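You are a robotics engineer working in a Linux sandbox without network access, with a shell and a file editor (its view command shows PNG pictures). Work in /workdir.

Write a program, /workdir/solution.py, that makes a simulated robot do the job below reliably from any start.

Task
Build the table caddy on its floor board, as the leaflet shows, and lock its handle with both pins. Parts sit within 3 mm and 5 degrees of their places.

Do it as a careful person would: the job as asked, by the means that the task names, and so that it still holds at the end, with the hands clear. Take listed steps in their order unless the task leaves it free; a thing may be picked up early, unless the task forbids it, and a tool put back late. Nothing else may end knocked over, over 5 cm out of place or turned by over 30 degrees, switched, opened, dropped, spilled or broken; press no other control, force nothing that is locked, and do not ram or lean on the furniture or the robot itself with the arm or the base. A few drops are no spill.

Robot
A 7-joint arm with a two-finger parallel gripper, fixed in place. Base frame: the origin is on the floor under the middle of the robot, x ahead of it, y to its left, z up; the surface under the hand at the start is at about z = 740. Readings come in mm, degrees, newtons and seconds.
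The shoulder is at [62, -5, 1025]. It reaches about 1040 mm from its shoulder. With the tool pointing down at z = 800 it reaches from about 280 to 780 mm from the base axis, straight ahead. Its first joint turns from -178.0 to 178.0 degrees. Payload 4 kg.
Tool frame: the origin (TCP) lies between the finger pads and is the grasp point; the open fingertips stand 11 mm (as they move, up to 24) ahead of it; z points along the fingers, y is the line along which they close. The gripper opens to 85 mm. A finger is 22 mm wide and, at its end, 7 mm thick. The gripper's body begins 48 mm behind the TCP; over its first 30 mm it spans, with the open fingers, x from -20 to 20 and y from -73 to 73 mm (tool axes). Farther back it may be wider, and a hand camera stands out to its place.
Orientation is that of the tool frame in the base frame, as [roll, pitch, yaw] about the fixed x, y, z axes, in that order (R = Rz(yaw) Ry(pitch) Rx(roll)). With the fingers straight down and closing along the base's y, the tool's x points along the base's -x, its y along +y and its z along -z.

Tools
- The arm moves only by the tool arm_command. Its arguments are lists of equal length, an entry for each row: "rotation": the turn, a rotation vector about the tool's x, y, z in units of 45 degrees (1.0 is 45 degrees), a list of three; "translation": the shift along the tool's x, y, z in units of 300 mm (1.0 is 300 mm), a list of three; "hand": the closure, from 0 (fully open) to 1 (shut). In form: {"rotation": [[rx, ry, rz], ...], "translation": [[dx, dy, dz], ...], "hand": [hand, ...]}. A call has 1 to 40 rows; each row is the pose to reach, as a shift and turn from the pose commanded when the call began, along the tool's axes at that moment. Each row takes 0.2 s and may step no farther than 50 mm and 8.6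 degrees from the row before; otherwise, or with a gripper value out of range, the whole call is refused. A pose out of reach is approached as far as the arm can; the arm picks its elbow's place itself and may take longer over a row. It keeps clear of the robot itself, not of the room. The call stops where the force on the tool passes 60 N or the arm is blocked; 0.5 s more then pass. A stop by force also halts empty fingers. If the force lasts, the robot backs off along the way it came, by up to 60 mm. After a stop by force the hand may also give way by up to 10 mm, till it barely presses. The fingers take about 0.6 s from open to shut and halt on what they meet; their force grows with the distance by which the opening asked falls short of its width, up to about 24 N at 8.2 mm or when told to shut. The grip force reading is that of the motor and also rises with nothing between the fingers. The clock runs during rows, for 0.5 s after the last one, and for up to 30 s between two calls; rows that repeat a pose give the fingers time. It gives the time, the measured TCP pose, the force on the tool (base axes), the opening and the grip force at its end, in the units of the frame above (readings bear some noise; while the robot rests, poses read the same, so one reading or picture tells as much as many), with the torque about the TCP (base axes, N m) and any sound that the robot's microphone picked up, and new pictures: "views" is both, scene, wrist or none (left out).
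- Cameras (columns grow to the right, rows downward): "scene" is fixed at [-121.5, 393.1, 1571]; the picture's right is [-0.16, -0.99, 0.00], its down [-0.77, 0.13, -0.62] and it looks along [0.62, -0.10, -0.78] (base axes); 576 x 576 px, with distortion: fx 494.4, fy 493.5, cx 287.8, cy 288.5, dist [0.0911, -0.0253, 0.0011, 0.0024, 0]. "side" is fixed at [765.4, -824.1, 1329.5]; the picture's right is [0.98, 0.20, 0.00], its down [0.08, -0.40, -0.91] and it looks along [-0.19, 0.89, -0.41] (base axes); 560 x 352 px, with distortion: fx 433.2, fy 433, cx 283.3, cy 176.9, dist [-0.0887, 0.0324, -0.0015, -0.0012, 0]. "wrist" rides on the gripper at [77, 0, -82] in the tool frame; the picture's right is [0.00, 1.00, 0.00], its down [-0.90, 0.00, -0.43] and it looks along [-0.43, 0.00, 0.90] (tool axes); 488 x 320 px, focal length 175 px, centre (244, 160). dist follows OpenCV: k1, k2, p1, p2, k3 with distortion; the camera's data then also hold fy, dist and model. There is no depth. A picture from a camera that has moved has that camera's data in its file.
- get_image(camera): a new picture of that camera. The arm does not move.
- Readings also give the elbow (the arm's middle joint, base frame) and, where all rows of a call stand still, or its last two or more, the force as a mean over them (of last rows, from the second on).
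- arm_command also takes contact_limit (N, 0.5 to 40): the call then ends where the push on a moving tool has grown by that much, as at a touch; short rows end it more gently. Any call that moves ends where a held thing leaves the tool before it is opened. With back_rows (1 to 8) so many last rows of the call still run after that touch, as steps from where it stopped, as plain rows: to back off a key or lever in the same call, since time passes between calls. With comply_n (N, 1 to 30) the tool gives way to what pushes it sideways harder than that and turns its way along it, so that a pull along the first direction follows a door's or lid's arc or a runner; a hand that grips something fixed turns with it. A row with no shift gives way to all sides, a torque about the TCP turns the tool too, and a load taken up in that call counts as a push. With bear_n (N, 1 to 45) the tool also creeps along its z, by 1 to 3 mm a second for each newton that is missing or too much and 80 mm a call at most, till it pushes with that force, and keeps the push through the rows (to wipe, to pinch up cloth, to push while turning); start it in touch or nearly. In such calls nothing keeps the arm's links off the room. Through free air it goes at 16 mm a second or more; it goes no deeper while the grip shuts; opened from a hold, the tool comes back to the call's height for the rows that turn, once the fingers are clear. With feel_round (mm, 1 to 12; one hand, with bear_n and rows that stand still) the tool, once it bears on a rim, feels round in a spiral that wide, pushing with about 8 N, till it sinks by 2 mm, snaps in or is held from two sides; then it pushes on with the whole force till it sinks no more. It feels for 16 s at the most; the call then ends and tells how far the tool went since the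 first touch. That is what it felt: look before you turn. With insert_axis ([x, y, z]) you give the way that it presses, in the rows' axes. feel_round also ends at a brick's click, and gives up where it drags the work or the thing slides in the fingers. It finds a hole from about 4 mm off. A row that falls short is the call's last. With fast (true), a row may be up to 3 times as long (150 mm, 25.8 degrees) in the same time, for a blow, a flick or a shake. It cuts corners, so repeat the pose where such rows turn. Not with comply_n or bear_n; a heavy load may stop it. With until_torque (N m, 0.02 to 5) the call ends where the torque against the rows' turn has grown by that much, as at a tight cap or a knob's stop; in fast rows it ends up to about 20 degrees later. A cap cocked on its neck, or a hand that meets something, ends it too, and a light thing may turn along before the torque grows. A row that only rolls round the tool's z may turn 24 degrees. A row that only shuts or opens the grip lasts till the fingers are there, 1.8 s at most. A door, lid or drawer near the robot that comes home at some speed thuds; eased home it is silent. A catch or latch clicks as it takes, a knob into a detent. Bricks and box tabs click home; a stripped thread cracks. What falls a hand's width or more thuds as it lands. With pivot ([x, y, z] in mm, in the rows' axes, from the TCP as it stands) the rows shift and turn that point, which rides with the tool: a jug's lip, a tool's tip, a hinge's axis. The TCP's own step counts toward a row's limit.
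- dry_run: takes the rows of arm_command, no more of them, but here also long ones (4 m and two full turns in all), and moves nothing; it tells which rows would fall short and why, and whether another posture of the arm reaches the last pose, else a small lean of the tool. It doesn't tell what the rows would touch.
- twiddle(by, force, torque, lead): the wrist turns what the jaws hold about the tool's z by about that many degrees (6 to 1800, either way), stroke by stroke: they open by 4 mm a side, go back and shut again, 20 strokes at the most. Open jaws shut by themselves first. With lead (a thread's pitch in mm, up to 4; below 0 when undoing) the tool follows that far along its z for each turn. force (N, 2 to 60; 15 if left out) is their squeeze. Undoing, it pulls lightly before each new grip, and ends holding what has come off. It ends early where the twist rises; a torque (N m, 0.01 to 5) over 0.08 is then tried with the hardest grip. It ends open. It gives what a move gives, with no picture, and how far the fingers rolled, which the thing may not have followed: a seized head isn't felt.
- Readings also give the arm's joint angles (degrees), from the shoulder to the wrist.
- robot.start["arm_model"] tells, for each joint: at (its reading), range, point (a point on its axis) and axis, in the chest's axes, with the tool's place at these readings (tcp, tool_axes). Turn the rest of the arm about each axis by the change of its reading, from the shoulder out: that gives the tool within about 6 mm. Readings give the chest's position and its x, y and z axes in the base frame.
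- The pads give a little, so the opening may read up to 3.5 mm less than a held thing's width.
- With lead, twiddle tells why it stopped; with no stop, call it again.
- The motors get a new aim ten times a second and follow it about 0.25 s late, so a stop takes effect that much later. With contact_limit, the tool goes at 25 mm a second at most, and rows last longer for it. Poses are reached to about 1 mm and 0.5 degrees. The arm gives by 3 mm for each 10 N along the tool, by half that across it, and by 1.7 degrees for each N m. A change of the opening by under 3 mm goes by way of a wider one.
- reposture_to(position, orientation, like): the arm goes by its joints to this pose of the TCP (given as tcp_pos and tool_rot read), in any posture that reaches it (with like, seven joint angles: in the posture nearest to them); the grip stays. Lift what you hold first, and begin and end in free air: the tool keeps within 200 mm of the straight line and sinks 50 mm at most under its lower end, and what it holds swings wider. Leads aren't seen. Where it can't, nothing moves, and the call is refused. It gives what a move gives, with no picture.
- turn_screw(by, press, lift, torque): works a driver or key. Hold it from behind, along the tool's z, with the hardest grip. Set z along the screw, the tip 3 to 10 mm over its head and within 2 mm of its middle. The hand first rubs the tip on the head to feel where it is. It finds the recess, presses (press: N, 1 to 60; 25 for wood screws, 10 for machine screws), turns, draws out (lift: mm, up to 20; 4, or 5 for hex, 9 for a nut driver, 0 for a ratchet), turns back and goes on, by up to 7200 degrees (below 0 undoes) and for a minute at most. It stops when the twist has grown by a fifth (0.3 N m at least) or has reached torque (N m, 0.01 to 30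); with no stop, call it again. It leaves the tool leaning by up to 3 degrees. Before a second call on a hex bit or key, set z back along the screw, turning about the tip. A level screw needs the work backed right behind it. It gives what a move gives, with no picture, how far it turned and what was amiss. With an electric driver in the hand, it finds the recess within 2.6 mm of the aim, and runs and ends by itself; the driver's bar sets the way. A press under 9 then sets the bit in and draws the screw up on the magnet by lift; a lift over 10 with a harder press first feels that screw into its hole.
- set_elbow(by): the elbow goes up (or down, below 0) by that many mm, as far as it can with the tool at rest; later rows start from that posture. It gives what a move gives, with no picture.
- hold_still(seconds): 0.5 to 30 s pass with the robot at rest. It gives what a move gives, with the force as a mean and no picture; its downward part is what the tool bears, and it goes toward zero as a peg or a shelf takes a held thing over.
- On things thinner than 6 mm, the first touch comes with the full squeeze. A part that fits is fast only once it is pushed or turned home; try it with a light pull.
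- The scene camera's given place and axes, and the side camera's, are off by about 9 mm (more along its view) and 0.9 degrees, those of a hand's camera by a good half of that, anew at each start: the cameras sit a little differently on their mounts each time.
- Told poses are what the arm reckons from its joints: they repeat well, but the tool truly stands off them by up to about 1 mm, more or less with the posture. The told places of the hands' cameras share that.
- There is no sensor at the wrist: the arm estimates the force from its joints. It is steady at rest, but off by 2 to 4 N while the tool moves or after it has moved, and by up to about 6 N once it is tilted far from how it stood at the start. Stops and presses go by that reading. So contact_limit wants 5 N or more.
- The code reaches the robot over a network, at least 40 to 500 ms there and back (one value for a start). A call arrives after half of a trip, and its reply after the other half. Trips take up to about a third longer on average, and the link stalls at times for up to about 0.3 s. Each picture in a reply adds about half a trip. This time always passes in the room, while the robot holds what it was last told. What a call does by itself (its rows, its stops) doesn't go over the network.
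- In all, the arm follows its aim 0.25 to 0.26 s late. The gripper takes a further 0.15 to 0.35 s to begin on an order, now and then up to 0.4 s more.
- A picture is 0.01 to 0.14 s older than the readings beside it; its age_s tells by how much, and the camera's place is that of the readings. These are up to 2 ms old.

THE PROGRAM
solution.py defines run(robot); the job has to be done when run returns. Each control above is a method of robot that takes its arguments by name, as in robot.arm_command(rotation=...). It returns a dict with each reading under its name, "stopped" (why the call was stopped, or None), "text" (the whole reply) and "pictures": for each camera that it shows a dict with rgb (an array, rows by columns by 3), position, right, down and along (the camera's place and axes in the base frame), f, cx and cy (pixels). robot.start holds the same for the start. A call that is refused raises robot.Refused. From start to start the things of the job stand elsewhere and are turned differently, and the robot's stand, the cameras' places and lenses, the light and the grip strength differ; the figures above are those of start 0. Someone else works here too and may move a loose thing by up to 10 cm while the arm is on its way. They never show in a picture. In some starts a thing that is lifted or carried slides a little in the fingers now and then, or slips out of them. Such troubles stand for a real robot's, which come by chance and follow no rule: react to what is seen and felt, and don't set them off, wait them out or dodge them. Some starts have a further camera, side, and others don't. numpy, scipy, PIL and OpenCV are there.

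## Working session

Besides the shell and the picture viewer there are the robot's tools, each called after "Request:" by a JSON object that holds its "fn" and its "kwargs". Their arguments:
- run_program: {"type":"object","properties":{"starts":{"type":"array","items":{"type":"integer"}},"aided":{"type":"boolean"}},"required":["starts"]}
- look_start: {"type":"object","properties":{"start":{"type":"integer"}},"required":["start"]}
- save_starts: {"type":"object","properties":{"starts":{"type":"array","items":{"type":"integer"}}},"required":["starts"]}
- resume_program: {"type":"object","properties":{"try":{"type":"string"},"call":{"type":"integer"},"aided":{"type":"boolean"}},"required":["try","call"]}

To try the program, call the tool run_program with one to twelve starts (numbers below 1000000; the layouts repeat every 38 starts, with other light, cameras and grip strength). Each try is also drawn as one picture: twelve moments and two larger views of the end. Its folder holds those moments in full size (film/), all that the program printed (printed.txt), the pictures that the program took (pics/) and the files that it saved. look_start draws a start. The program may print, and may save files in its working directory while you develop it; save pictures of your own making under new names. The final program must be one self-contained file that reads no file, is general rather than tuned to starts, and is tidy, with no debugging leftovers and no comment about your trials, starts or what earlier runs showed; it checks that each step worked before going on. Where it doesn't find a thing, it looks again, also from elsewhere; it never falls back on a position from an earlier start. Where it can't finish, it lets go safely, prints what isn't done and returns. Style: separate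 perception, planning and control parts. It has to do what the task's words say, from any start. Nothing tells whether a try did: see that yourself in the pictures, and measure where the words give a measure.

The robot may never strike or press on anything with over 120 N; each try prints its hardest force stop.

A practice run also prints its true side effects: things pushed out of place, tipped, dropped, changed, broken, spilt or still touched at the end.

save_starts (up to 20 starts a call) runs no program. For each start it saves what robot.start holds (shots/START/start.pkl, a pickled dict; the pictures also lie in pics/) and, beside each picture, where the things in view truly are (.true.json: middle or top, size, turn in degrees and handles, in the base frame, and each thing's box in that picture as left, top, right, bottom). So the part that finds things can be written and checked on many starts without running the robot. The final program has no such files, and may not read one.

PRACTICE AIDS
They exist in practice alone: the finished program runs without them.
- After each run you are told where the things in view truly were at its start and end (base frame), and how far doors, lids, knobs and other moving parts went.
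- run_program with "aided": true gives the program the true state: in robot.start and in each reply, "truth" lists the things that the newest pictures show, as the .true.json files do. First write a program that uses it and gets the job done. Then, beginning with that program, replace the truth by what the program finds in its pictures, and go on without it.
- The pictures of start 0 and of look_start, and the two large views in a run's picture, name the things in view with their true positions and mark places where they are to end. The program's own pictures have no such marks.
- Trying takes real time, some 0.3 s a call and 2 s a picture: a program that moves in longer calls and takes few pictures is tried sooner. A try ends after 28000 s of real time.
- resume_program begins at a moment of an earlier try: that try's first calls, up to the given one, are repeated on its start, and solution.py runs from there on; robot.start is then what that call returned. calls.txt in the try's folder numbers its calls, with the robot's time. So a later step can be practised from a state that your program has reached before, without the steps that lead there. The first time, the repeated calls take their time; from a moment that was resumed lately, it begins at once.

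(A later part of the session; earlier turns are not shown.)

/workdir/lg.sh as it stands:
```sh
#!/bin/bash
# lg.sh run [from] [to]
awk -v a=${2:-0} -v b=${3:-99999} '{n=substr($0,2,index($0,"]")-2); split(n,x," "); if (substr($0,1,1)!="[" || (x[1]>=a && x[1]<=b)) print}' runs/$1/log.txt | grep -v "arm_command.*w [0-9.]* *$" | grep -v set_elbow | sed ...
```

```bash
cd /workdir && cat src/f_control.py
```

```text
# ======================================================================================
# Control
# ======================================================================================

class Trouble(Exception):
    """A step did not go as it should."""
    weight = 1      # toward giving up


class Moved(Trouble):
    """A thing is not where it was thought to be."""

    def __init__(self, body):
        super().__init__(f"the {body.name} is not where it was")
        self.body = body


class Slipped(Trouble):
    """It is not known how the held part sits in the fingers."""


class Misfit(Trouble):
    """A part does not go into its place."""
    weight = 5


class Stuck(Trouble):
    """The planner knows no way on."""
    weight = 6


class GiveUp(Exception):
    """The job cannot be finished."""


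LOOKOUT_Z = 1040.0      # over all that is on the table, with the wrist under the shelf
RETRY_OFFSETS = [(0, 0), (0, 0), (0, 1.4), (0, -1.4), (1.3, 0), (-1.3, 0), (1.2, 1.4), (-1.2, -1.4), (1.2, -1.4),
                 (-1.2, 1.4), (0, 2.8), (0, -2.8), (2.6, 0), (-2.6, 0)]
SLIDING_WAYS = [(24, 2.0, 0.6), (14, 2.0, 1.8), (14, 3.5, -1.0), (14, 0.5, 2.5)]     # the bar's stroke, dip and lift


class Arm:
    """The robot's arm and hand. Every move is given from the measured pose, so that errors don't add up."""

    def __init__(self, robot):
        self.robot, self.closure, self.hand = robot, 0.0, Body("hand", None)
        self.note(robot.start)

    def note(self, reply):
        self.pose = pose(reply["tcp_pos"], Rotation.from_euler("xyz", reply["tool_rot"], degrees=True).as_matrix())
        self.hand.local = self.pose
        self.width = float(np.clip(reply["width"], 0, FULL_OPENING))
        self.joints, self.elbow = reply["joint angles"], np.array(reply["elbow"], float)
        self.stopped = reply.get("stopped")

    def call(self, control, **arguments):
        try:
            self.note(getattr(self.robot, control)(**arguments))
        except self.robot.Refused as refusal:
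            raise Trouble(f"the robot refused a move: {refusal}") from refusal

    def follow(self, path, **options):
        """Goes through these tool poses, a row each. Returns False if the arm was stopped on the way."""
        path, origin = list(path), self.pose
        while path:
            rows = [inverse(origin) @ tool for tool in path[:40]]
            turns = [turn_vector(row[:3, :3]) for row in rows]
            count = next((i for i, vector in enumerate(turns) if np.linalg.norm(vector) > 165), len(rows))
            self.call("arm_command", rotation=[(vector / 45).tolist() for vector in turns[:count]],
                      translation=[(row[:3, 3] / 300).tolist() for row in rows[:count]],
                      hand=[self.closure] * count, views="none", **options)
            if self.stopped:
                return False
            origin, path = path[count - 1], path[count:]
        return True

    def glide(self, goal, step=15.0, **options):
        """A straight move."""
        first, last = tool_coordinates(self.pose), tool_coordinates(goal)
        last[5] = first[5] + wrap(last[5] - first[5])
        return self.follow(smooth_path([first, last], step, 4.0), **options)

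    def settle(self, goal, tries=2):
        """Takes up what friction in the joints has left of a move."""
        for _ in range(tries):
            distance, angle = gap(self.pose, goal)
            if distance > 0.35 or angle > 0.15:
                self.glide(goal)

    def set_opening(self, width):
        widths, closures = (0, 8.3, 17.3, 25.3, 41.9, 67.8, FULL_OPENING), (1, 0.9, 0.8, 0.7, 0.5, 0.2, 0)
        self.closure = float(np.interp(width, widths, closures))
        self.follow([self.pose] * 3)

    def rest(self):
        self.call("hold_still", seconds=0.5)

    def picture(self, camera):
        return self.robot.get_image(camera=camera)["pictures"][camera]


class Worker:
    """The skills: looking, travelling, taking a part and putting it somewhere."""

    def __init__(self, robot):
        self.arm, self.reach = Arm(robot), Reach(robot.start)
        self.scene = Scene(robot.start, self.arm.hand)
        self.planner = Planner(self.scene, self.reach, np.array(robot.start["pictures"]["scene"]["position"], float))
        self.held, self.grasp = None, None
        self.aim = np.eye(4)        # the tool pose at which the present move is to take or leave a part

    # ---- looking

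    def view(self, name, picture):
        tool = self.arm.pose
        boxes = hand_boxes(round(self.arm.width)).grown(1.5).moved(tool)
        if name == "wrist":
            eye = np.array([picture["position"]], float)
            boxes = boxes.subset([boxes.subset(i).distance_to(eye)[0] > 8 for i in range(len(boxes.centre))])
        else:
            ends = (apply(tool, -self.reach.hand * Z), self.reach.shoulder)
            boxes = Boxes.join([boxes] + [Boxes.beam(end, self.arm.elbow, Z, 55, 55, 45) for end in ends])
        return self.scene.view(name, picture, boxes)

    def look(self, cameras=("wrist", "scene")):
        self.arm.rest()
        self.check_hold()
        return [self.view(name, self.arm.picture(name)) for name in cameras]

    def lookout(self, spot, height, roll):
        """A tool pose over a spot, drawn in as far as the arm needs, with the last joint at about `roll`."""
        azimuth = self.reach.azimuth(spot)
        radius = max(np.linalg.norm(spot[:2] - self.reach.shoulder[:2]), 340)
        while True:
            tool = pose(self.reach.polar(radius, azimuth, height), turn(Z * (azimuth + roll)) @ POINTING_DOWN)
            if self.planner.arm_room(tool) > 35 or radius < 340:
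                return tool
            radius -= 15

    def look_from_above(self, spot, roll):
        hanging = apply(self.scene.in_hand(self.held), self.held.shape.corners)[:, 2].max() if self.held else 0
        tool = self.lookout(spot, LOOKOUT_Z + max(0, hanging - 70), roll)
        self.travel(tool)
        if self.contorted() and not self.held:
            self.straighten_arm()
            self.travel(tool)
        return self.look(self.scene.mounts)

    def seek(self, body, views=()):
        """Finds a thing that is not where it was thought to be, looking from further places if need be."""
        scene, spot, side = self.scene, body.middle(), np.sign(self.arm.joints[6])
        near_views, is_part = [view for view in views if view.name == "wrist"], body in scene.parts.values()
        for swing, roll in ((0, 60), (0, 150), (0, -60), (-22, -140), (22, -90), (-40, 0), (40, 90)):
            try:
                fresh = self.look_from_above(apply(flat(0, 0, 0, swing), spot), roll * side)
            except Moved:
                raise
            except Trouble:
                continue
            if near_views and is_part and body not in scene.things():
                scene.review(near_views + fresh)
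            if near_views and scene.locate(body, near_views + fresh, spot, 300 if swing == 0 else 520):
                if body.parent or not is_part or self.held:
                    return
                fresh += self.views_around(body.middle())
                if scene.find(body, fresh, body.middle(), 60 + np.max(body.shape.high - body.shape.low) / 2):
                    return scene.review(fresh)
            near_views += [view for view in fresh if view.name == "wrist"]
        raise GiveUp(f"the {body.name} is nowhere to be seen")

    def views_around(self, spot):
        """Pictures of a spot from close by and from several sides."""
        views, side = [], np.sign(self.arm.joints[6])
        for roll in (120, 20, -80):
            for height in (150, 230):
                tool = self.lookout(spot, spot[2] + height, roll * side)
                if hand_boxes(round(self.arm.width)).moved(tool).clearance(self.planner.obstacles()) > 25:
                    with contextlib.suppress(Trouble):
                        self.travel(tool)
                        views += self.look()
                        break
        return views

    def check_on(self, body, views, bar_shifted=False):
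        """Makes sure that a thing at rest is where it is thought to be."""
        before = body.pose
        if not self.scene.follow_up(body, views, bar_shifted):
            raise Moved(body)
        distance, angle = gap(before, body.pose)
        if distance > 9 or angle > 5:
            raise Trouble(f"the {body.name} has shifted")

    def check_hold(self):
        """Notices a part that has left the fingers."""
        if self.held and not self.grasp.holds(self.arm.width):
            part, self.held = self.held, None
            part.put(part.pose)
            self.scene.placed.discard(part)
            self.arm.set_opening(self.grasp.width + 2 * FINGER_ROOMS[-1])
            if self.arm.pose[2, 3] < LOOKOUT_Z - 50:
                self.arm.glide(self.arm.pose @ pose(-self.grasp.standoff * Z), step=10.0)
            raise Moved(part)

    # ---- moving

    def raise_elbow(self):
        """The arm lets its elbow drift aside, while the planner reckons with it up."""
        sag = self.reach.joints(self.arm.pose[None])[1][0, 2] - self.arm.elbow[2]
        if sag > 20:
            self.arm.call("set_elbow", by=min(sag, 300))
            self.check_hold()

    def contorted(self):
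        """Whether the arm is far from the posture in which its hand plainly points down."""
        joints = self.arm.joints
        return joints[1] < 0 or joints[5] < 0 or abs(joints[2]) > 60 or abs(joints[4]) > 45

    def straighten_arm(self):
        """High over the table, brings the arm into the elbow-up posture that the planner reckons with."""
        place = self.lookout(self.arm.pose[:3, 3], LOOKOUT_Z, 0)[:3, 3]
        azimuth = self.reach.azimuth(place)
        self.arm.call("reposture_to", position=place.tolist(), orientation=[180, 0, azimuth + 120],
                      like=[azimuth, 20, 0, 80, 0, 80, 120])

    def make_room(self):
        """Where there is no path, goes a little way up, or once it is high, toward where the arm has room."""
        way = self.lookout(self.arm.pose[:3, 3], LOOKOUT_Z, 0)[:3, 3] - self.arm.pose[:3, 3]
        way = way[2] * Z if way[2] > 60 else way
        self.feel_to(shifted(self.arm.pose, unit(way) * min(np.linalg.norm(way), 40)))

    def travel(self, goal):
        """Takes the hand to a pose through free air."""
        for _ in range(3):
            path = self.planner.route(self.arm.pose, goal, round(self.arm.width), self.held, self.arm.joints[6])
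            if path is not None:
                arrived = self.arm.follow(path)
                self.check_hold()
                if not arrived:
                    break
                self.raise_elbow()
                distance, angle = gap(self.arm.pose, goal)
                if distance < 8 and angle < 4:
                    return
            if not self.held and self.arm.pose[2, 3] > LOOKOUT_Z - 25 and (path is None or self.contorted()):
                self.straighten_arm()
            elif path is None:
                self.make_room()
        raise Trouble("the arm did not get through")

    def ease_to(self, goal):
        """A slow, straight move."""
        self.arm.glide(goal, step=6.0)
        self.check_hold()

    def feel_to(self, goal, limit=8.0):
        """A straight move that ends at a touch. Returns how far it fell short."""
        self.arm.glide(goal, step=5.0, contact_limit=limit)
        self.check_hold()
        return gap(self.arm.pose, goal)[0]

    def carrying(self, frame):
        """The tool pose that brings the held part to this pose."""
        return frame @ inverse(self.scene.in_hand(self.held))

    # ---- taking and putting

    def come_to(self, part, grasp, opening):
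        """Brings the hand before a part and checks on it from there. Returns the tool pose of the grasp."""
        self.arm.set_opening(opening)
        self.travel(self.aim @ pose(-grasp.standoff * Z))
        views = self.look()
        self.check_on(part, views)
        if part is self.scene.bar and not part.parent and self.scene.read_bar_roll(views):
            raise Moved(part)
        return part.pose @ grasp.tool

    def take(self, part, grasp):
        arm, scene, source = self.arm, self.scene, self.planner.source_of(part)
        self.aim = source.pose @ grasp.tool
        opening = self.planner.opening(self.aim, grasp, self.planner.obstacles(part))[0]
        tool = self.come_to(part, grasp, opening)
        arm.glide(tool @ pose((8 - grasp.standoff) * Z))
        if self.feel_to(tool @ pose(-8 * Z)) > 3 or self.feel_to(tool) > 3:
            arm.glide(tool @ pose(-grasp.standoff * Z))
            raise Moved(part)
        arm.settle(tool)
        miss = inverse(tool) @ arm.pose
        arm.set_opening(0)
        if not grasp.holds(arm.width):
            if arm.width < 3:
                scene.empty_spots.append(part.middle())
            arm.set_opening(opening)
            arm.glide(tool @ pose(-grasp.standoff * Z))
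            raise Moved(part)
        part.anchor = inverse(grasp.tool @ in_pad_plane(miss))
        scene.hang(part)
        self.held, self.grasp = part, grasp
        self.planner.laid_down.discard(part)
        if source.run:
            self.ease_to(shifted(arm.pose, -source.run * source.way_in))

    def drag(self, part, touch, station):
        """Lays the shut fingertips on a part and draws it along the table with them."""
        arm, self.aim = self.arm, station.pose @ touch.tool
        tool = self.come_to(part, touch, 0)
        arm.glide(tool @ pose(-12 * Z))
        if 1 < self.feel_to(tool @ pose(7 * Z), 6.0) < 12:
            arm.glide(shifted(arm.pose, -station.run * station.way_in * (1, 1, 0)), step=3.0, bear_n=7.0)
        arm.glide(arm.pose @ pose(-touch.standoff * Z), step=10.0)

    def measure_hold(self, station, views, refine=True):
        """Corrects where the held part sits in the fingers and makes sure that it can still get to its station."""
        part = self.held
        hold = self.scene.follow_hold(part, views, refine)
        if not hold.seen:
            raise Slipped(f"the {part.name} is not seen where it should be in the fingers")
        if hold.slid:
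            self.grasp = Grasp(part.shape, inverse(part.anchor), self.grasp.width)
            if np.isinf(self.planner.costs(part, station, [self.grasp])[0]):
                raise Trouble(f"the {part.name} has slid too far in the fingers")
        return hold

    def show_hold(self, station):
        """Shows the fixed cameras how the held part hangs in the fingers, and comes back."""
        part = self.held
        self.travel(self.planner.display(self.hovering(station), round(self.arm.width), part))
        self.measure_hold(station, self.look(self.scene.mounts))
        part.anchor = in_pad_plane(self.scene.in_hand(part) @ inverse(part.anchor)) @ part.anchor
        self.scene.hang(part)
        self.hover(station)

    def hovering(self, station):
        """The tool pose that holds the part before a station; higher over a socket, as far as the arm reaches."""
        extras = (35, 18, 0) if station.way_in[2] < -0.9 else (0,)
        tools = np.array([self.carrying(station.short_of(station.run + extra)) for extra in extras])
        return next((tool for tool, margin in zip(tools, self.reach.judge(tools)[0]) if margin > 8), tools[-1])

    def hover(self, station):
        self.aim = self.carrying(station.pose)
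        self.travel(self.hovering(station))

    def line_up(self, station):
        """Measures the held part and its station, and brings the part to just before the way in."""
        near = shown = False
        for _ in range(7):
            views = self.look()
            refine = not (near and self.held.shape is PIN)      # a pin's tip merges with the hole
            hold = self.measure_hold(station, views, refine)
            if station.parent:
                self.check_on(station.parent, views)
            if hold.unclear and (hold.slid or not shown and not near):
                self.show_hold(station)
                near, shown = False, True
                continue
            near = not hold.slid
            goal = self.carrying(station.short_of(station.depth + 5)) if near else self.hovering(station)
            distance, angle = gap(self.arm.pose, goal)
            self.ease_to(goal)
            if near and distance < 2 and angle < 0.8:
                return

    def push_in(self, station, offset):
        """Moves the held part along its way in till it meets something."""
        stages = np.arange(station.depth + 1.5, 4, -9.0 if np.any(station.lean) else -16.5)
        for distance in np.append(stages, -6):
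            goal = shifted(self.carrying(station.short_of(distance)), offset)
            if self.feel_to(goal, 9.0) > 3 and distance > 0:
                break
            if distance > station.depth:
                self.arm.settle(goal)
            elif distance > LAP:
                self.wiggle(goal, 7 * station.way_in, 1.8 * station.pose[:3, 1])
        if self.held.shape is not PIN and 2.5 <= self.to_go(station) < station.depth - 3:
            self.push_home(station)

    def wiggle(self, tool, way, sway):
        """Goes on from a tool pose, swaying, so that the held part does not stay caught on a rim."""
        self.arm.follow(shifted(tool, row / 24 * way + np.sin(row * np.pi / 3) * sway) for row in range(1, 25))
        self.check_hold()

    def push_home(self, station):
        """A part that stops halfway in may have swung in the fingers. If it is past the rims, it is pushed on."""
        hold = self.measure_hold(station, self.look())
        if hold.slid and not hold.unclear and self.proud(station) < LAP - 3:
            self.set_straight(station)
            self.feel_to(self.carrying(station.short_of(-6)), 9.0)
            if self.to_go(station) >= 2.5:
                self.measure_hold(station, self.look())

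    def to_go(self, station):
        """How far the held part has yet to go along its way in."""
        return (station.pose - self.held.pose)[:3, 3] @ station.way_in

    def proud(self, station):
        """The same for that corner of it that has farthest to go."""
        return (apply(station.pose - self.held.pose, self.held.shape.corners) @ station.way_in).max()

    def set_straight(self, station):
        self.ease_to(self.carrying(station.short_of(max(self.proud(station), 0) + 2)))

    def draw_out(self, station):
        """Takes the held part back out of its socket: straight, or it would wedge and lift the caddy."""
        self.set_straight(station)
        self.ease_to(self.carrying(station.short_of(station.depth + 8)))
        self.ease_to(self.hovering(station))

    def is_home(self, station):
        """Whether the held part has gone all the way in. A pin that stops on a rim tells by that how low it hangs."""
        part, short = self.held, self.to_go(station)
        if part.shape is not PIN:
            return short < 2.5
        if short < 5:
            return not (station.parent and short < -2.8)    # else its head has met nothing
        if abs(short - station.depth) < 8:
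            felt = shifted(part.pose, (short - station.depth + 0.4) * station.way_in)
            part.anchor = shifted(part.anchor, (inverse(self.arm.pose) @ felt - part.anchor)[:3, 3])
            self.scene.hang(part)
        return False

    def put(self, station):
        """Lowers the held part into a station and lets go of it there."""
        if self.grasp.rough:
            return self.lay_down(station)
        self.hover(station)
        for x, y in RETRY_OFFSETS:
            self.line_up(station)
            try:
                self.push_in(station, station.pose[:3, :3] @ (x, y, 0))
                if self.is_home(station):
                    return self.let_go(station)
            finally:
                if self.held:
                    self.draw_out(station)
        raise Misfit(f"the {self.held.name} does not go in")

    def lay_down(self, station):
        """Lowers the held part over a free spot, however it hangs in the fingers, till it touches, and lets go."""
        self.hover(station)
        self.feel_to(shifted(self.carrying(station.pose), -25 * Z), 7.0)
        self.planner.laid_down.add(self.held)
        self.let_go(Station(self.held.pose))

    def enter_hole(self, station):
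        """Brings the tip of the held bar into an end board. A miss shows as the light caddy gives way."""
        for across, up in RETRY_OFFSETS[1:7]:
            self.line_up(station)
            offset = station.frame[:3, :3] @ (0, across, up + 0.5)     # the board can rise, but it can't sink
            ready, back = (shifted(self.carrying(station.short_of(station.depth + way)), offset) for way in (1.5, 8))
            self.ease_to(ready)
            self.arm.settle(ready)
            self.wiggle(ready, 19 * station.way_in, 1.5 * Z)
            if self.scene.follow_drag(self.look()) < 3:
                return
            self.ease_to(back)
        raise Misfit("the handle bar does not go into its hole")

    def slide(self, station):
        """Pushes the held bar on to a station, stroke by stroke. Where it jams, the light caddy goes along.

        An end board leans with the bar that rubs in it, so a bar that runs through just one goes with its tip dipped
        and a little high. Through both it goes level and a little low, or it would carry the caddy.
        """
        side = np.sign(station.local[0, 3])
        hole, hinge = pose((side * SLOT_X, 0, HOLE_Z)), np.cross(Z, station.local_way) * abs(side)

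        def tool(left, dip, lift):
            local = shifted(station.local, (lift if side else -lift) * Z - left * station.local_way)
            return self.carrying(station.frame @ hole @ pose(rotation=turn(hinge * dip)) @ inverse(hole) @ local)

        for stroke, dip, lift in SLIDING_WAYS:
            self.ease_to(tool(self.to_go(station), dip, lift))
            for _ in range(int(150 / stroke)):
                left = self.to_go(station) - stroke
                short = self.feel_to(tool(left if left > 4 else 0, dip, lift), 7.0)
                if self.scene.follow_drag(self.look()) > 4 or short > 4:
                    break
                if self.to_go(station) < 4:
                    return self.ease_to(self.carrying(station.pose))
            self.ease_to(tool(self.to_go(station) + 7, dip, lift))
        self.leave_threaded()
        raise Misfit("the handle bar jams in its hole")

    def leave_threaded(self):
        """Lets go of the bar where it is in the end boards."""
        floor = self.scene.floor
        self.let_go(Station(inverse(floor.pose) @ self.held.pose, floor))

    def rock(self, station, stroke):
        """The end boards lean with the bar that rubs in them: ever shorter strokes leave them upright round it."""
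        strokes = [0] + [reach * (-1) ** i for i, reach in enumerate(np.arange(stroke, 1.5, -0.8))] + [0, 0]
        self.arm.follow(self.carrying(station.short_of(-way))
                        for way in np.interp(np.arange(0, len(strokes) - 1, 0.2), range(len(strokes)), strokes))
        self.check_hold()
        self.arm.settle(self.carrying(station.pose))

    def let_go(self, station):
        part, self.held = self.held, None
        tool = self.arm.pose
        part.put(station.pose, station.parent)
        self.scene.placed.add(part)
        self.arm.set_opening(self.planner.opening(tool, self.grasp, self.planner.obstacles(part))[0])
        self.arm.glide(tool @ pose(-self.grasp.standoff * Z), step=10.0)
        self.check_on(part, self.look(), bar_shifted=part.shape is BAR)
```

```bash
cd /workdir && ./lg.sh 044_start620 150 252; cat x_debug.py; ls runs/044_start620 | head -30; ls runs/044_start620 | wc -l
```

```text
[154 299] follow_up side rail 1 True moved [-0.23 0.02 0.38 -0.26 0.03 0.01] wr0.99/149 sc0.96/54 
[154 299] TAKE divider w8 tip[0. 0. -3.] tilt0
[159 308] follow_up divider True moved [-0.65 -0.55 0.24 -0.45 0.02 -0.06] wr0.99/127 sc0.96/25 
[166 322] taken w 8.1 [56.6 43.4 -29. 91.8 24.9 51.7 40.2]
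[166 322] PUT floor board [0. 0. 42. 0. 0. 90.] w8 tip[0. 0. -3.] tilt0
[170 331] hold divider True 0.0 slid [1.15 -0.05 -0.82 -0.22 0.07 -0.11] wr0.91/80 sc0.99/58 
[170 331] follow_up floor board True moved [0.13 -0.08 -0.38 -0.05 0.05 -0.02] wr0.98/73 sc0.95/141 
[174 336] hold divider True 0.0 slid [0.82 0.03 -0.81 -0.27 0.61 0.04] wr1.00/81 sc0.98/52 
[174 336] follow_up floor board True moved [-0.09 -0.2 -0.04 -0. 0. 0. ] wr0.97/94 sc0.93/138 
[182 354] arm_command 5 [393.3 232.6 820.3] F [0.4 0.4 -0.6] w 8.1  5 touch
[182 354] pushed: short 0.8 off [0.43 -0.17 0.84 0.16 0.36 -0.26] [30.2 32.1 -6.2 111.6 5.4 36.9 -13.9]
[187 360] follow_up divider True moved [0.01 -0.08 0.36 0.03 -0.1 0.09] wr1.00/120 sc0.91/37 
[187 360] TAKE handle bar w16 tip[-56. 0. -7.] tilt5
[192 372] follow_up handle bar True moved [0.09 -0.5 1.26 -0.53 -0.05 0.07] wr0.98/102 sc1.00/90 
[199 385] taken w 15.9 [23. 57.7 -21.2 64.8 25.9 59.9 56.8]
[200 391] ENTER [92. 0. 145. 0. 0. 180.] w16 tip[-56. 0. -7.] tilt0
[203 393] hold handle bar True 9.9 slid [-0.85 0.54 -0.16 -0.05 1.72 0.04] wr0.94/57 sc0.94/49 
[203 393] follow_up floor board True moved [1.74 -0.49 0.48 -0.03 -0.1 -0.04] wr0.00/0 sc0.97/142 
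[207 397] hold handle bar True 0.0 slid [-1.25 0.44 0.09 -0.04 1.93 0.07] wr0.91/57 sc0.97/51 
[207 397] follow_up floor board True moved [-0.83 -0.39 0.74 0.01 -0.02 0. ] wr0.00/0 sc0.95/142 
[211 402] hold handle bar True 0.0 slid [-1.04 0.39 0.14 -0.05 1.69 0.03] wr0.87/54 sc0.93/47 
[211 402] follow_up floor board True moved [0.02 -0.4 -0.49 -0.01 0. -0.01] wr0.00/0 sc0.97/142 
[219 417] follow_up floor board True moved [-9.62 1.62 -0.24 -0.03 -0.03 0.05] wr0.00/0 sc0.97/145 
[219 417] DRAG 9.8 lean [np.float64(-2.5), np.float64(-2.6)] bar [218.86 -2.75 145.68]
[223 422] hold handle bar True 0.0 slid [-0.85 0.28 0.35 -0.01 1.8 -0.05] wr0.88/56 sc0.90/50 
[223 422] follow_up floor board True moved [1.73 -1.45 0.38 0.06 0.02 0. ] wr0.00/0 sc0.94/143 
[227 427] hold handle bar True 0.0 slid [-0.74 0.41 0.25 -0.03 1.78 -0.06] wr0.96/56 sc0.91/47 
[227 427] follow_up floor board True moved [-0.28 0.33 -0.11 0.02 0.01 0.01] wr0.00/0 sc0.94/143 
[235 442] follow_up floor board True moved [-11.22 0.13 -0.33 -0.01 0. -0.1 ] wr0.00/0 sc0.96/146 
[235 442] DRAG 11.2 lean [np.float64(-2.3), np.float64(-2.3)] bar [220.01 0.41 147.56]
[239 447] hold handle bar True 0.0 slid [-0.93 0.37 0.28 -0.03 1.94 0. ] wr0.93/57 sc0.92/52 
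[239 447] follow_up floor board True moved [1.81 -0.16 0.44 0. -0.02 -0.01] wr0.00/0 sc0.96/146 
[243 452] hold handle bar True 0.0 slid [-0.96 0.34 0.16 -0.01 1.78 -0. ] wr0.91/56 sc0.91/47 
[243 452] follow_up floor board True moved [-0.07 0.45 0.05 -0. -0. 0. ] wr0.00/0 sc0.95/146 
[251 467] follow_up floor board True moved [-8.36 0.73 0.03 -0.02 0.09 0.07] wr0.00/0 sc0.95/138 
[251 467] DRAG 8.4 lean [np.float64(-2.9), np.float64(-3.0)] bar [217.36 -1.63 144.3 ]
import pickle, time, traceback, sys
np.set_printoptions(suppress=True,precision=2,linewidth=200)
_LOG=open('log.txt','w'); _D={'n':0,'truth':None,'t':0,'calls':0,'pics':0}
def _p(*a): print(f"[{_D['calls']:3d} {_D['t']:5.0f}]",*a,file=_LOG,flush=True)
def _p6(T): return np.r_[T[:3,3],turn_vector(T[:3,:3])]
class _Robot:
    def __init__(s,r): s.r=r; s.start=r.start; s.Refused=r.Refused
    def __getattr__(s,k):
        f=getattr(s.r,k)
        def g(**kw):
            rep=f(**kw); _D['calls']+=1; _D['t']=rep.get('time',_D['t']) or _D['t']
            if rep.get('truth'): _D['truth']=rep['truth']
            if k!='get_image':
                _D['last']=rep
                snd=[l for l in rep['text'].splitlines() if 'sound' in l.lower() or 'heard' in l.lower() or 'leant' in l]
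                if any('leant' in l for l in snd): print('LEANT',_D['calls'],snd)
                if rep.get('stopped') or snd or k=='set_elbow' or (k=='arm_command' and 'contact_limit' in kw): _p('   ',k,len(kw.get('hand',[])),np.array(rep['tcp_pos']),'F',np.array(rep['force']),'w',rep['width'],(rep.get('stopped') or '')[:45],np.array(rep['joint angles']) if k=='set_elbow' else '',snd or '')
            return rep
        return g
_NAMES={END_BOARD:'end board',RAIL:'side rail',DIVIDER:'short divider',BAR:'handle bar',PIN:'locking pin',FLOOR:'caddy floor'}
def _err(b):
    c=[t for t in _D['truth'] or [] if t['name']==_NAMES.get(b.shape)]
    if not c: return ''
    t=min(c,key=lambda t:np.linalg.norm(t['centre']-b.middle())); return f"err {np.round(b.middle()-t['centre'],1)} tilt {t['tilt']}"
def _overlay(views,bodies,scene,tag):
    ims=[]
    for v in views[:3]:
        S=EdgeSamples(v,bodies,solids_of(scene.things())); s=2 if v.name=='wrist' else 4
        im=cv2.resize(v.rgb,None,fx=s,fy=s,interpolation=cv2.INTER_CUBIC)
        if S.count:
            off,con=S.measure(1.5)
            for p,o,c in zip(S.pixels,off,con):
                q=(p+0.5)*s-0.5; cv2.circle(im,(int(q[0]*16),int(q[1]*16)),12,(0,255,0) if abs(o)<0.7 and c>0.04 else (255,0,255),-1,cv2.LINE_AA,4)
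        if v.name!='wrist':
            c=np.clip(v.project(bodies[-1].middle())[0],80,v.size-80).astype(int); im=im[(c[1]-80)*s:(c[1]+80)*s,(c[0]-70)*s:(c[0]+70)*s]
        ims.append(cv2.copyMakeBorder(im,0,max(0,640-im.shape[0]),0,0,0)[:640])
    cv2.imwrite(f"o{_D['calls']:03d}_{tag}.jpg",np.hstack(ims)[...,::-1],[1,88])
def _state(scene):
    B=[scene.hand,scene.grip,scene.floor,scene.leaflet,*scene.kits.values(),*scene.parts.values()]
    return dict(bodies={b.name:(b.local.copy(),b.parent.name if b.parent else None,b in scene.placed) for b in B},anchors={b.name:b.anchor for b in B},mounts={n:m.local.copy() for n,m in scene.mounts.items()},usual=scene.usual)
def _dump(scene,views,tag,extra):
    vs=[dict(name=v.name,png=cv2.imencode('.png',v.rgb)[1],told=v.told,focal=v.focal,centre=v.centre,dist=v.distortion,boxes=(v.robot_boxes.centre,v.robot_boxes.half,v.robot_boxes.axes)) for v in views]
    pickle.dump(dict(state=_state(scene),views=vs,truth=_D['truth'],extra=extra),open(f"d{_D['calls']:03d}_{tag}.pkl",'wb'))
def _wrap(cls,name,pre=None,post=None):
    f=getattr(cls,name)
    def g(self,*a,**k):
        x=pre(self,*a,**k) if pre else None
        r=f(self,*a,**k)
        if post: post(self,x,r,*a,**k)
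        return r
    setattr(cls,name,g)
def _sup(s,views,bodies): return ' '.join(f'{v.name[:2]}{a:.2f}/{n}' for v in views[:3] for a,n in [s.support([v],bodies)])
def _pre_up(s,b,views,*a,**k): _dump(s,views,'up',b.name); return b.pose
def _post_up(s,x,r,b,views,*a,**k):
    _p('follow_up',b.name,r,'moved',_p6(inverse(x)@b.pose),f'barx {s.bar.local[0,3]:.1f}' if s.bar.parent is s.floor else '',_sup(s,views,[b]),_err(b)); _overlay(views,s.family(b.lineage()[-1])[:-1]+[s.family(b.lineage()[-1])[-1]],s,'up')
def _pre_hold(s,b,views,*a,**k): _dump(s,views,'hold',b.name)
def _post_hold(s,x,r,b,views,*a,**k): _p('hold',b.name,r[0],'9.9' if r[1] else '0.0','UNCLEAR'*bool(r[2]),'slid',_p6(s.in_hand(b)@inverse(_D['anchor'])),_sup(s,views,[b]),_err(b)); _overlay(views,[b],s,'hold')
_wrap(Scene,'follow_up',_pre_up,_post_up); _wrap(Scene,'follow_hold',_pre_hold,_post_hold)
_wrap(Scene,'find',lambda s,b,views,*a,**k:_dump(s,views,'find',(b.name,a)) if _D['calls']>40 else None,lambda s,x,r,b,views,*a,**k:_p('find',b.name,r,_p6(b.pose),f'{s.support(views,[b])[0]:.2f}',_err(b)))
def _desc(s,g,part): return f'{"ROUGH "*g.rough}w{g.width:.0f} tip{np.round(apply(g.tool,Z*fingertip(g.width)))} tilt{np.degrees(np.arccos(min(1,-(part@g.tool)[2,2]))):.0f}'
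_wrap(Worker,'take',lambda s,part,g:_p('TAKE',part.name,_desc(s,g,part.pose)),lambda s,x,r,*a:(_D.update(anchor=s.held.anchor),_p('  taken w',s.arm.width,np.array(s.arm.joints))))
_wrap(Worker,'put',lambda s,st:_p('PUT',st.parent and st.parent.name,_p6(st.local),_desc(s,s.grasp,st.pose)))
_wrap(Worker,'enter_hole',lambda s,st:_p('ENTER',_p6(st.local),_desc(s,s.grasp,st.pose)))
_wrap(Worker,'push_home',lambda s,st:_p('HOME',round(s.to_go(st),1)))
_wrap(Worker,'straighten_arm',lambda s:_p('STRAIGHTEN',np.array(s.arm.joints)))
_wrap(Worker,'show_hold',lambda s,st:_p('SHOW'))
_wrap(Worker,'seek',lambda s,b,*a:_p('SEEK',b.name,b.middle()))
_wrap(Worker,'views_around',lambda s,b:_p('EXAMINE',b))
_wrap(Worker,'lay_down',lambda s,st:_p('LAY',_p6(st.pose)))
_wrap(Job,'inspect',lambda s:_p('INSPECT'),lambda s,x,r:_p('  ',{n:np.round(_p6(p.local),1).tolist() for n,p in s.scene.parts.items()}))
_wrap(Worker,'push_in',None,lambda s,x,r,st,*a:_p('  pushed: short',round(s.to_go(st),1),'off',_p6(inverse(st.pose)@s.held.pose),np.array(s.arm.joints)))
def _post_drag(s,x,r,views):
    w=s.floor.pose[:3,0]; tr=[t for t in _D['truth'] or [] if t['name']=='caddy floor']; _D['drag']=_D.get('drag',0)+min(r,20)*(r>1.5)
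    _p('DRAG',round(r,1),'lean',[round(np.degrees(np.arcsin(p.local[0,2])),1) for p in s.family(s.floor) if p.shape is END_BOARD],'bar',_p6(inverse(s.floor.pose)@s.bar.pose)[:3],*([ 'true',round((tr[0]['centre']-s.floor.middle())@w,1),tr[0]['tilt'],[t['centre'][2] for t in _D['truth'] if t['name'] in('end board','handle bar')]] if tr else []))
_wrap(Scene,'follow_drag',None,_post_drag)
_ti=Trouble.__init__
def _tinit(s,*a): Exception.__init__(s,*a); _p('TROUBLE',*a); _D.setdefault('tr',[]).append(f"{_D['calls']}:{a[0][4:40]}")
Trouble.__init__=_tinit
_sd=Job.stand_down
def _sd2(s):
    _p(traceback.format_exc()); _sd(s)
Job.stand_down=_sd2
_run=run
def run(robot):
    t=time.process_time()
    try: _run(_Robot(robot))
    except Exception: _p(traceback.format_exc()); print(traceback.format_exc()[-300:])
    _p('cpu',time.process_time()-t); print('troubles:',len(_D.get('tr',[])),list(dict.fromkeys(_D.get('tr',[])))[:4],'t',_D['t'])
_wrap(Worker,'drag',lambda s,part,g,st:_p('DRAGPART',part.name,st.run,st.way_in,_desc(s,g,part.pose),part.middle()),lambda s,x,r,*a:_p('  dragged',s.arm.pose[:3,3]))
calls.txt
d033_up.pkl
d044_hold.pkl
d044_up.pkl
d048_hold.pkl
d048_up.pkl
d058_up.pkl
d063_up.pkl
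d074_hold.pkl
d074_up.pkl
d078_hold.pkl
d078_up.pkl
d088_up.pkl
d093_up.pkl
d104_hold.pkl
d104_up.pkl
d108_hold.pkl
d108_up.pkl
d121_up.pkl
d126_up.pkl
d137_hold.pkl
d137_up.pkl
d141_hold.pkl
d141_up.pkl
d154_up.pkl
d159_up.pkl
d170_hold.pkl
d170_up.pkl
d174_hold.pkl
d174_up.pkl
275
```

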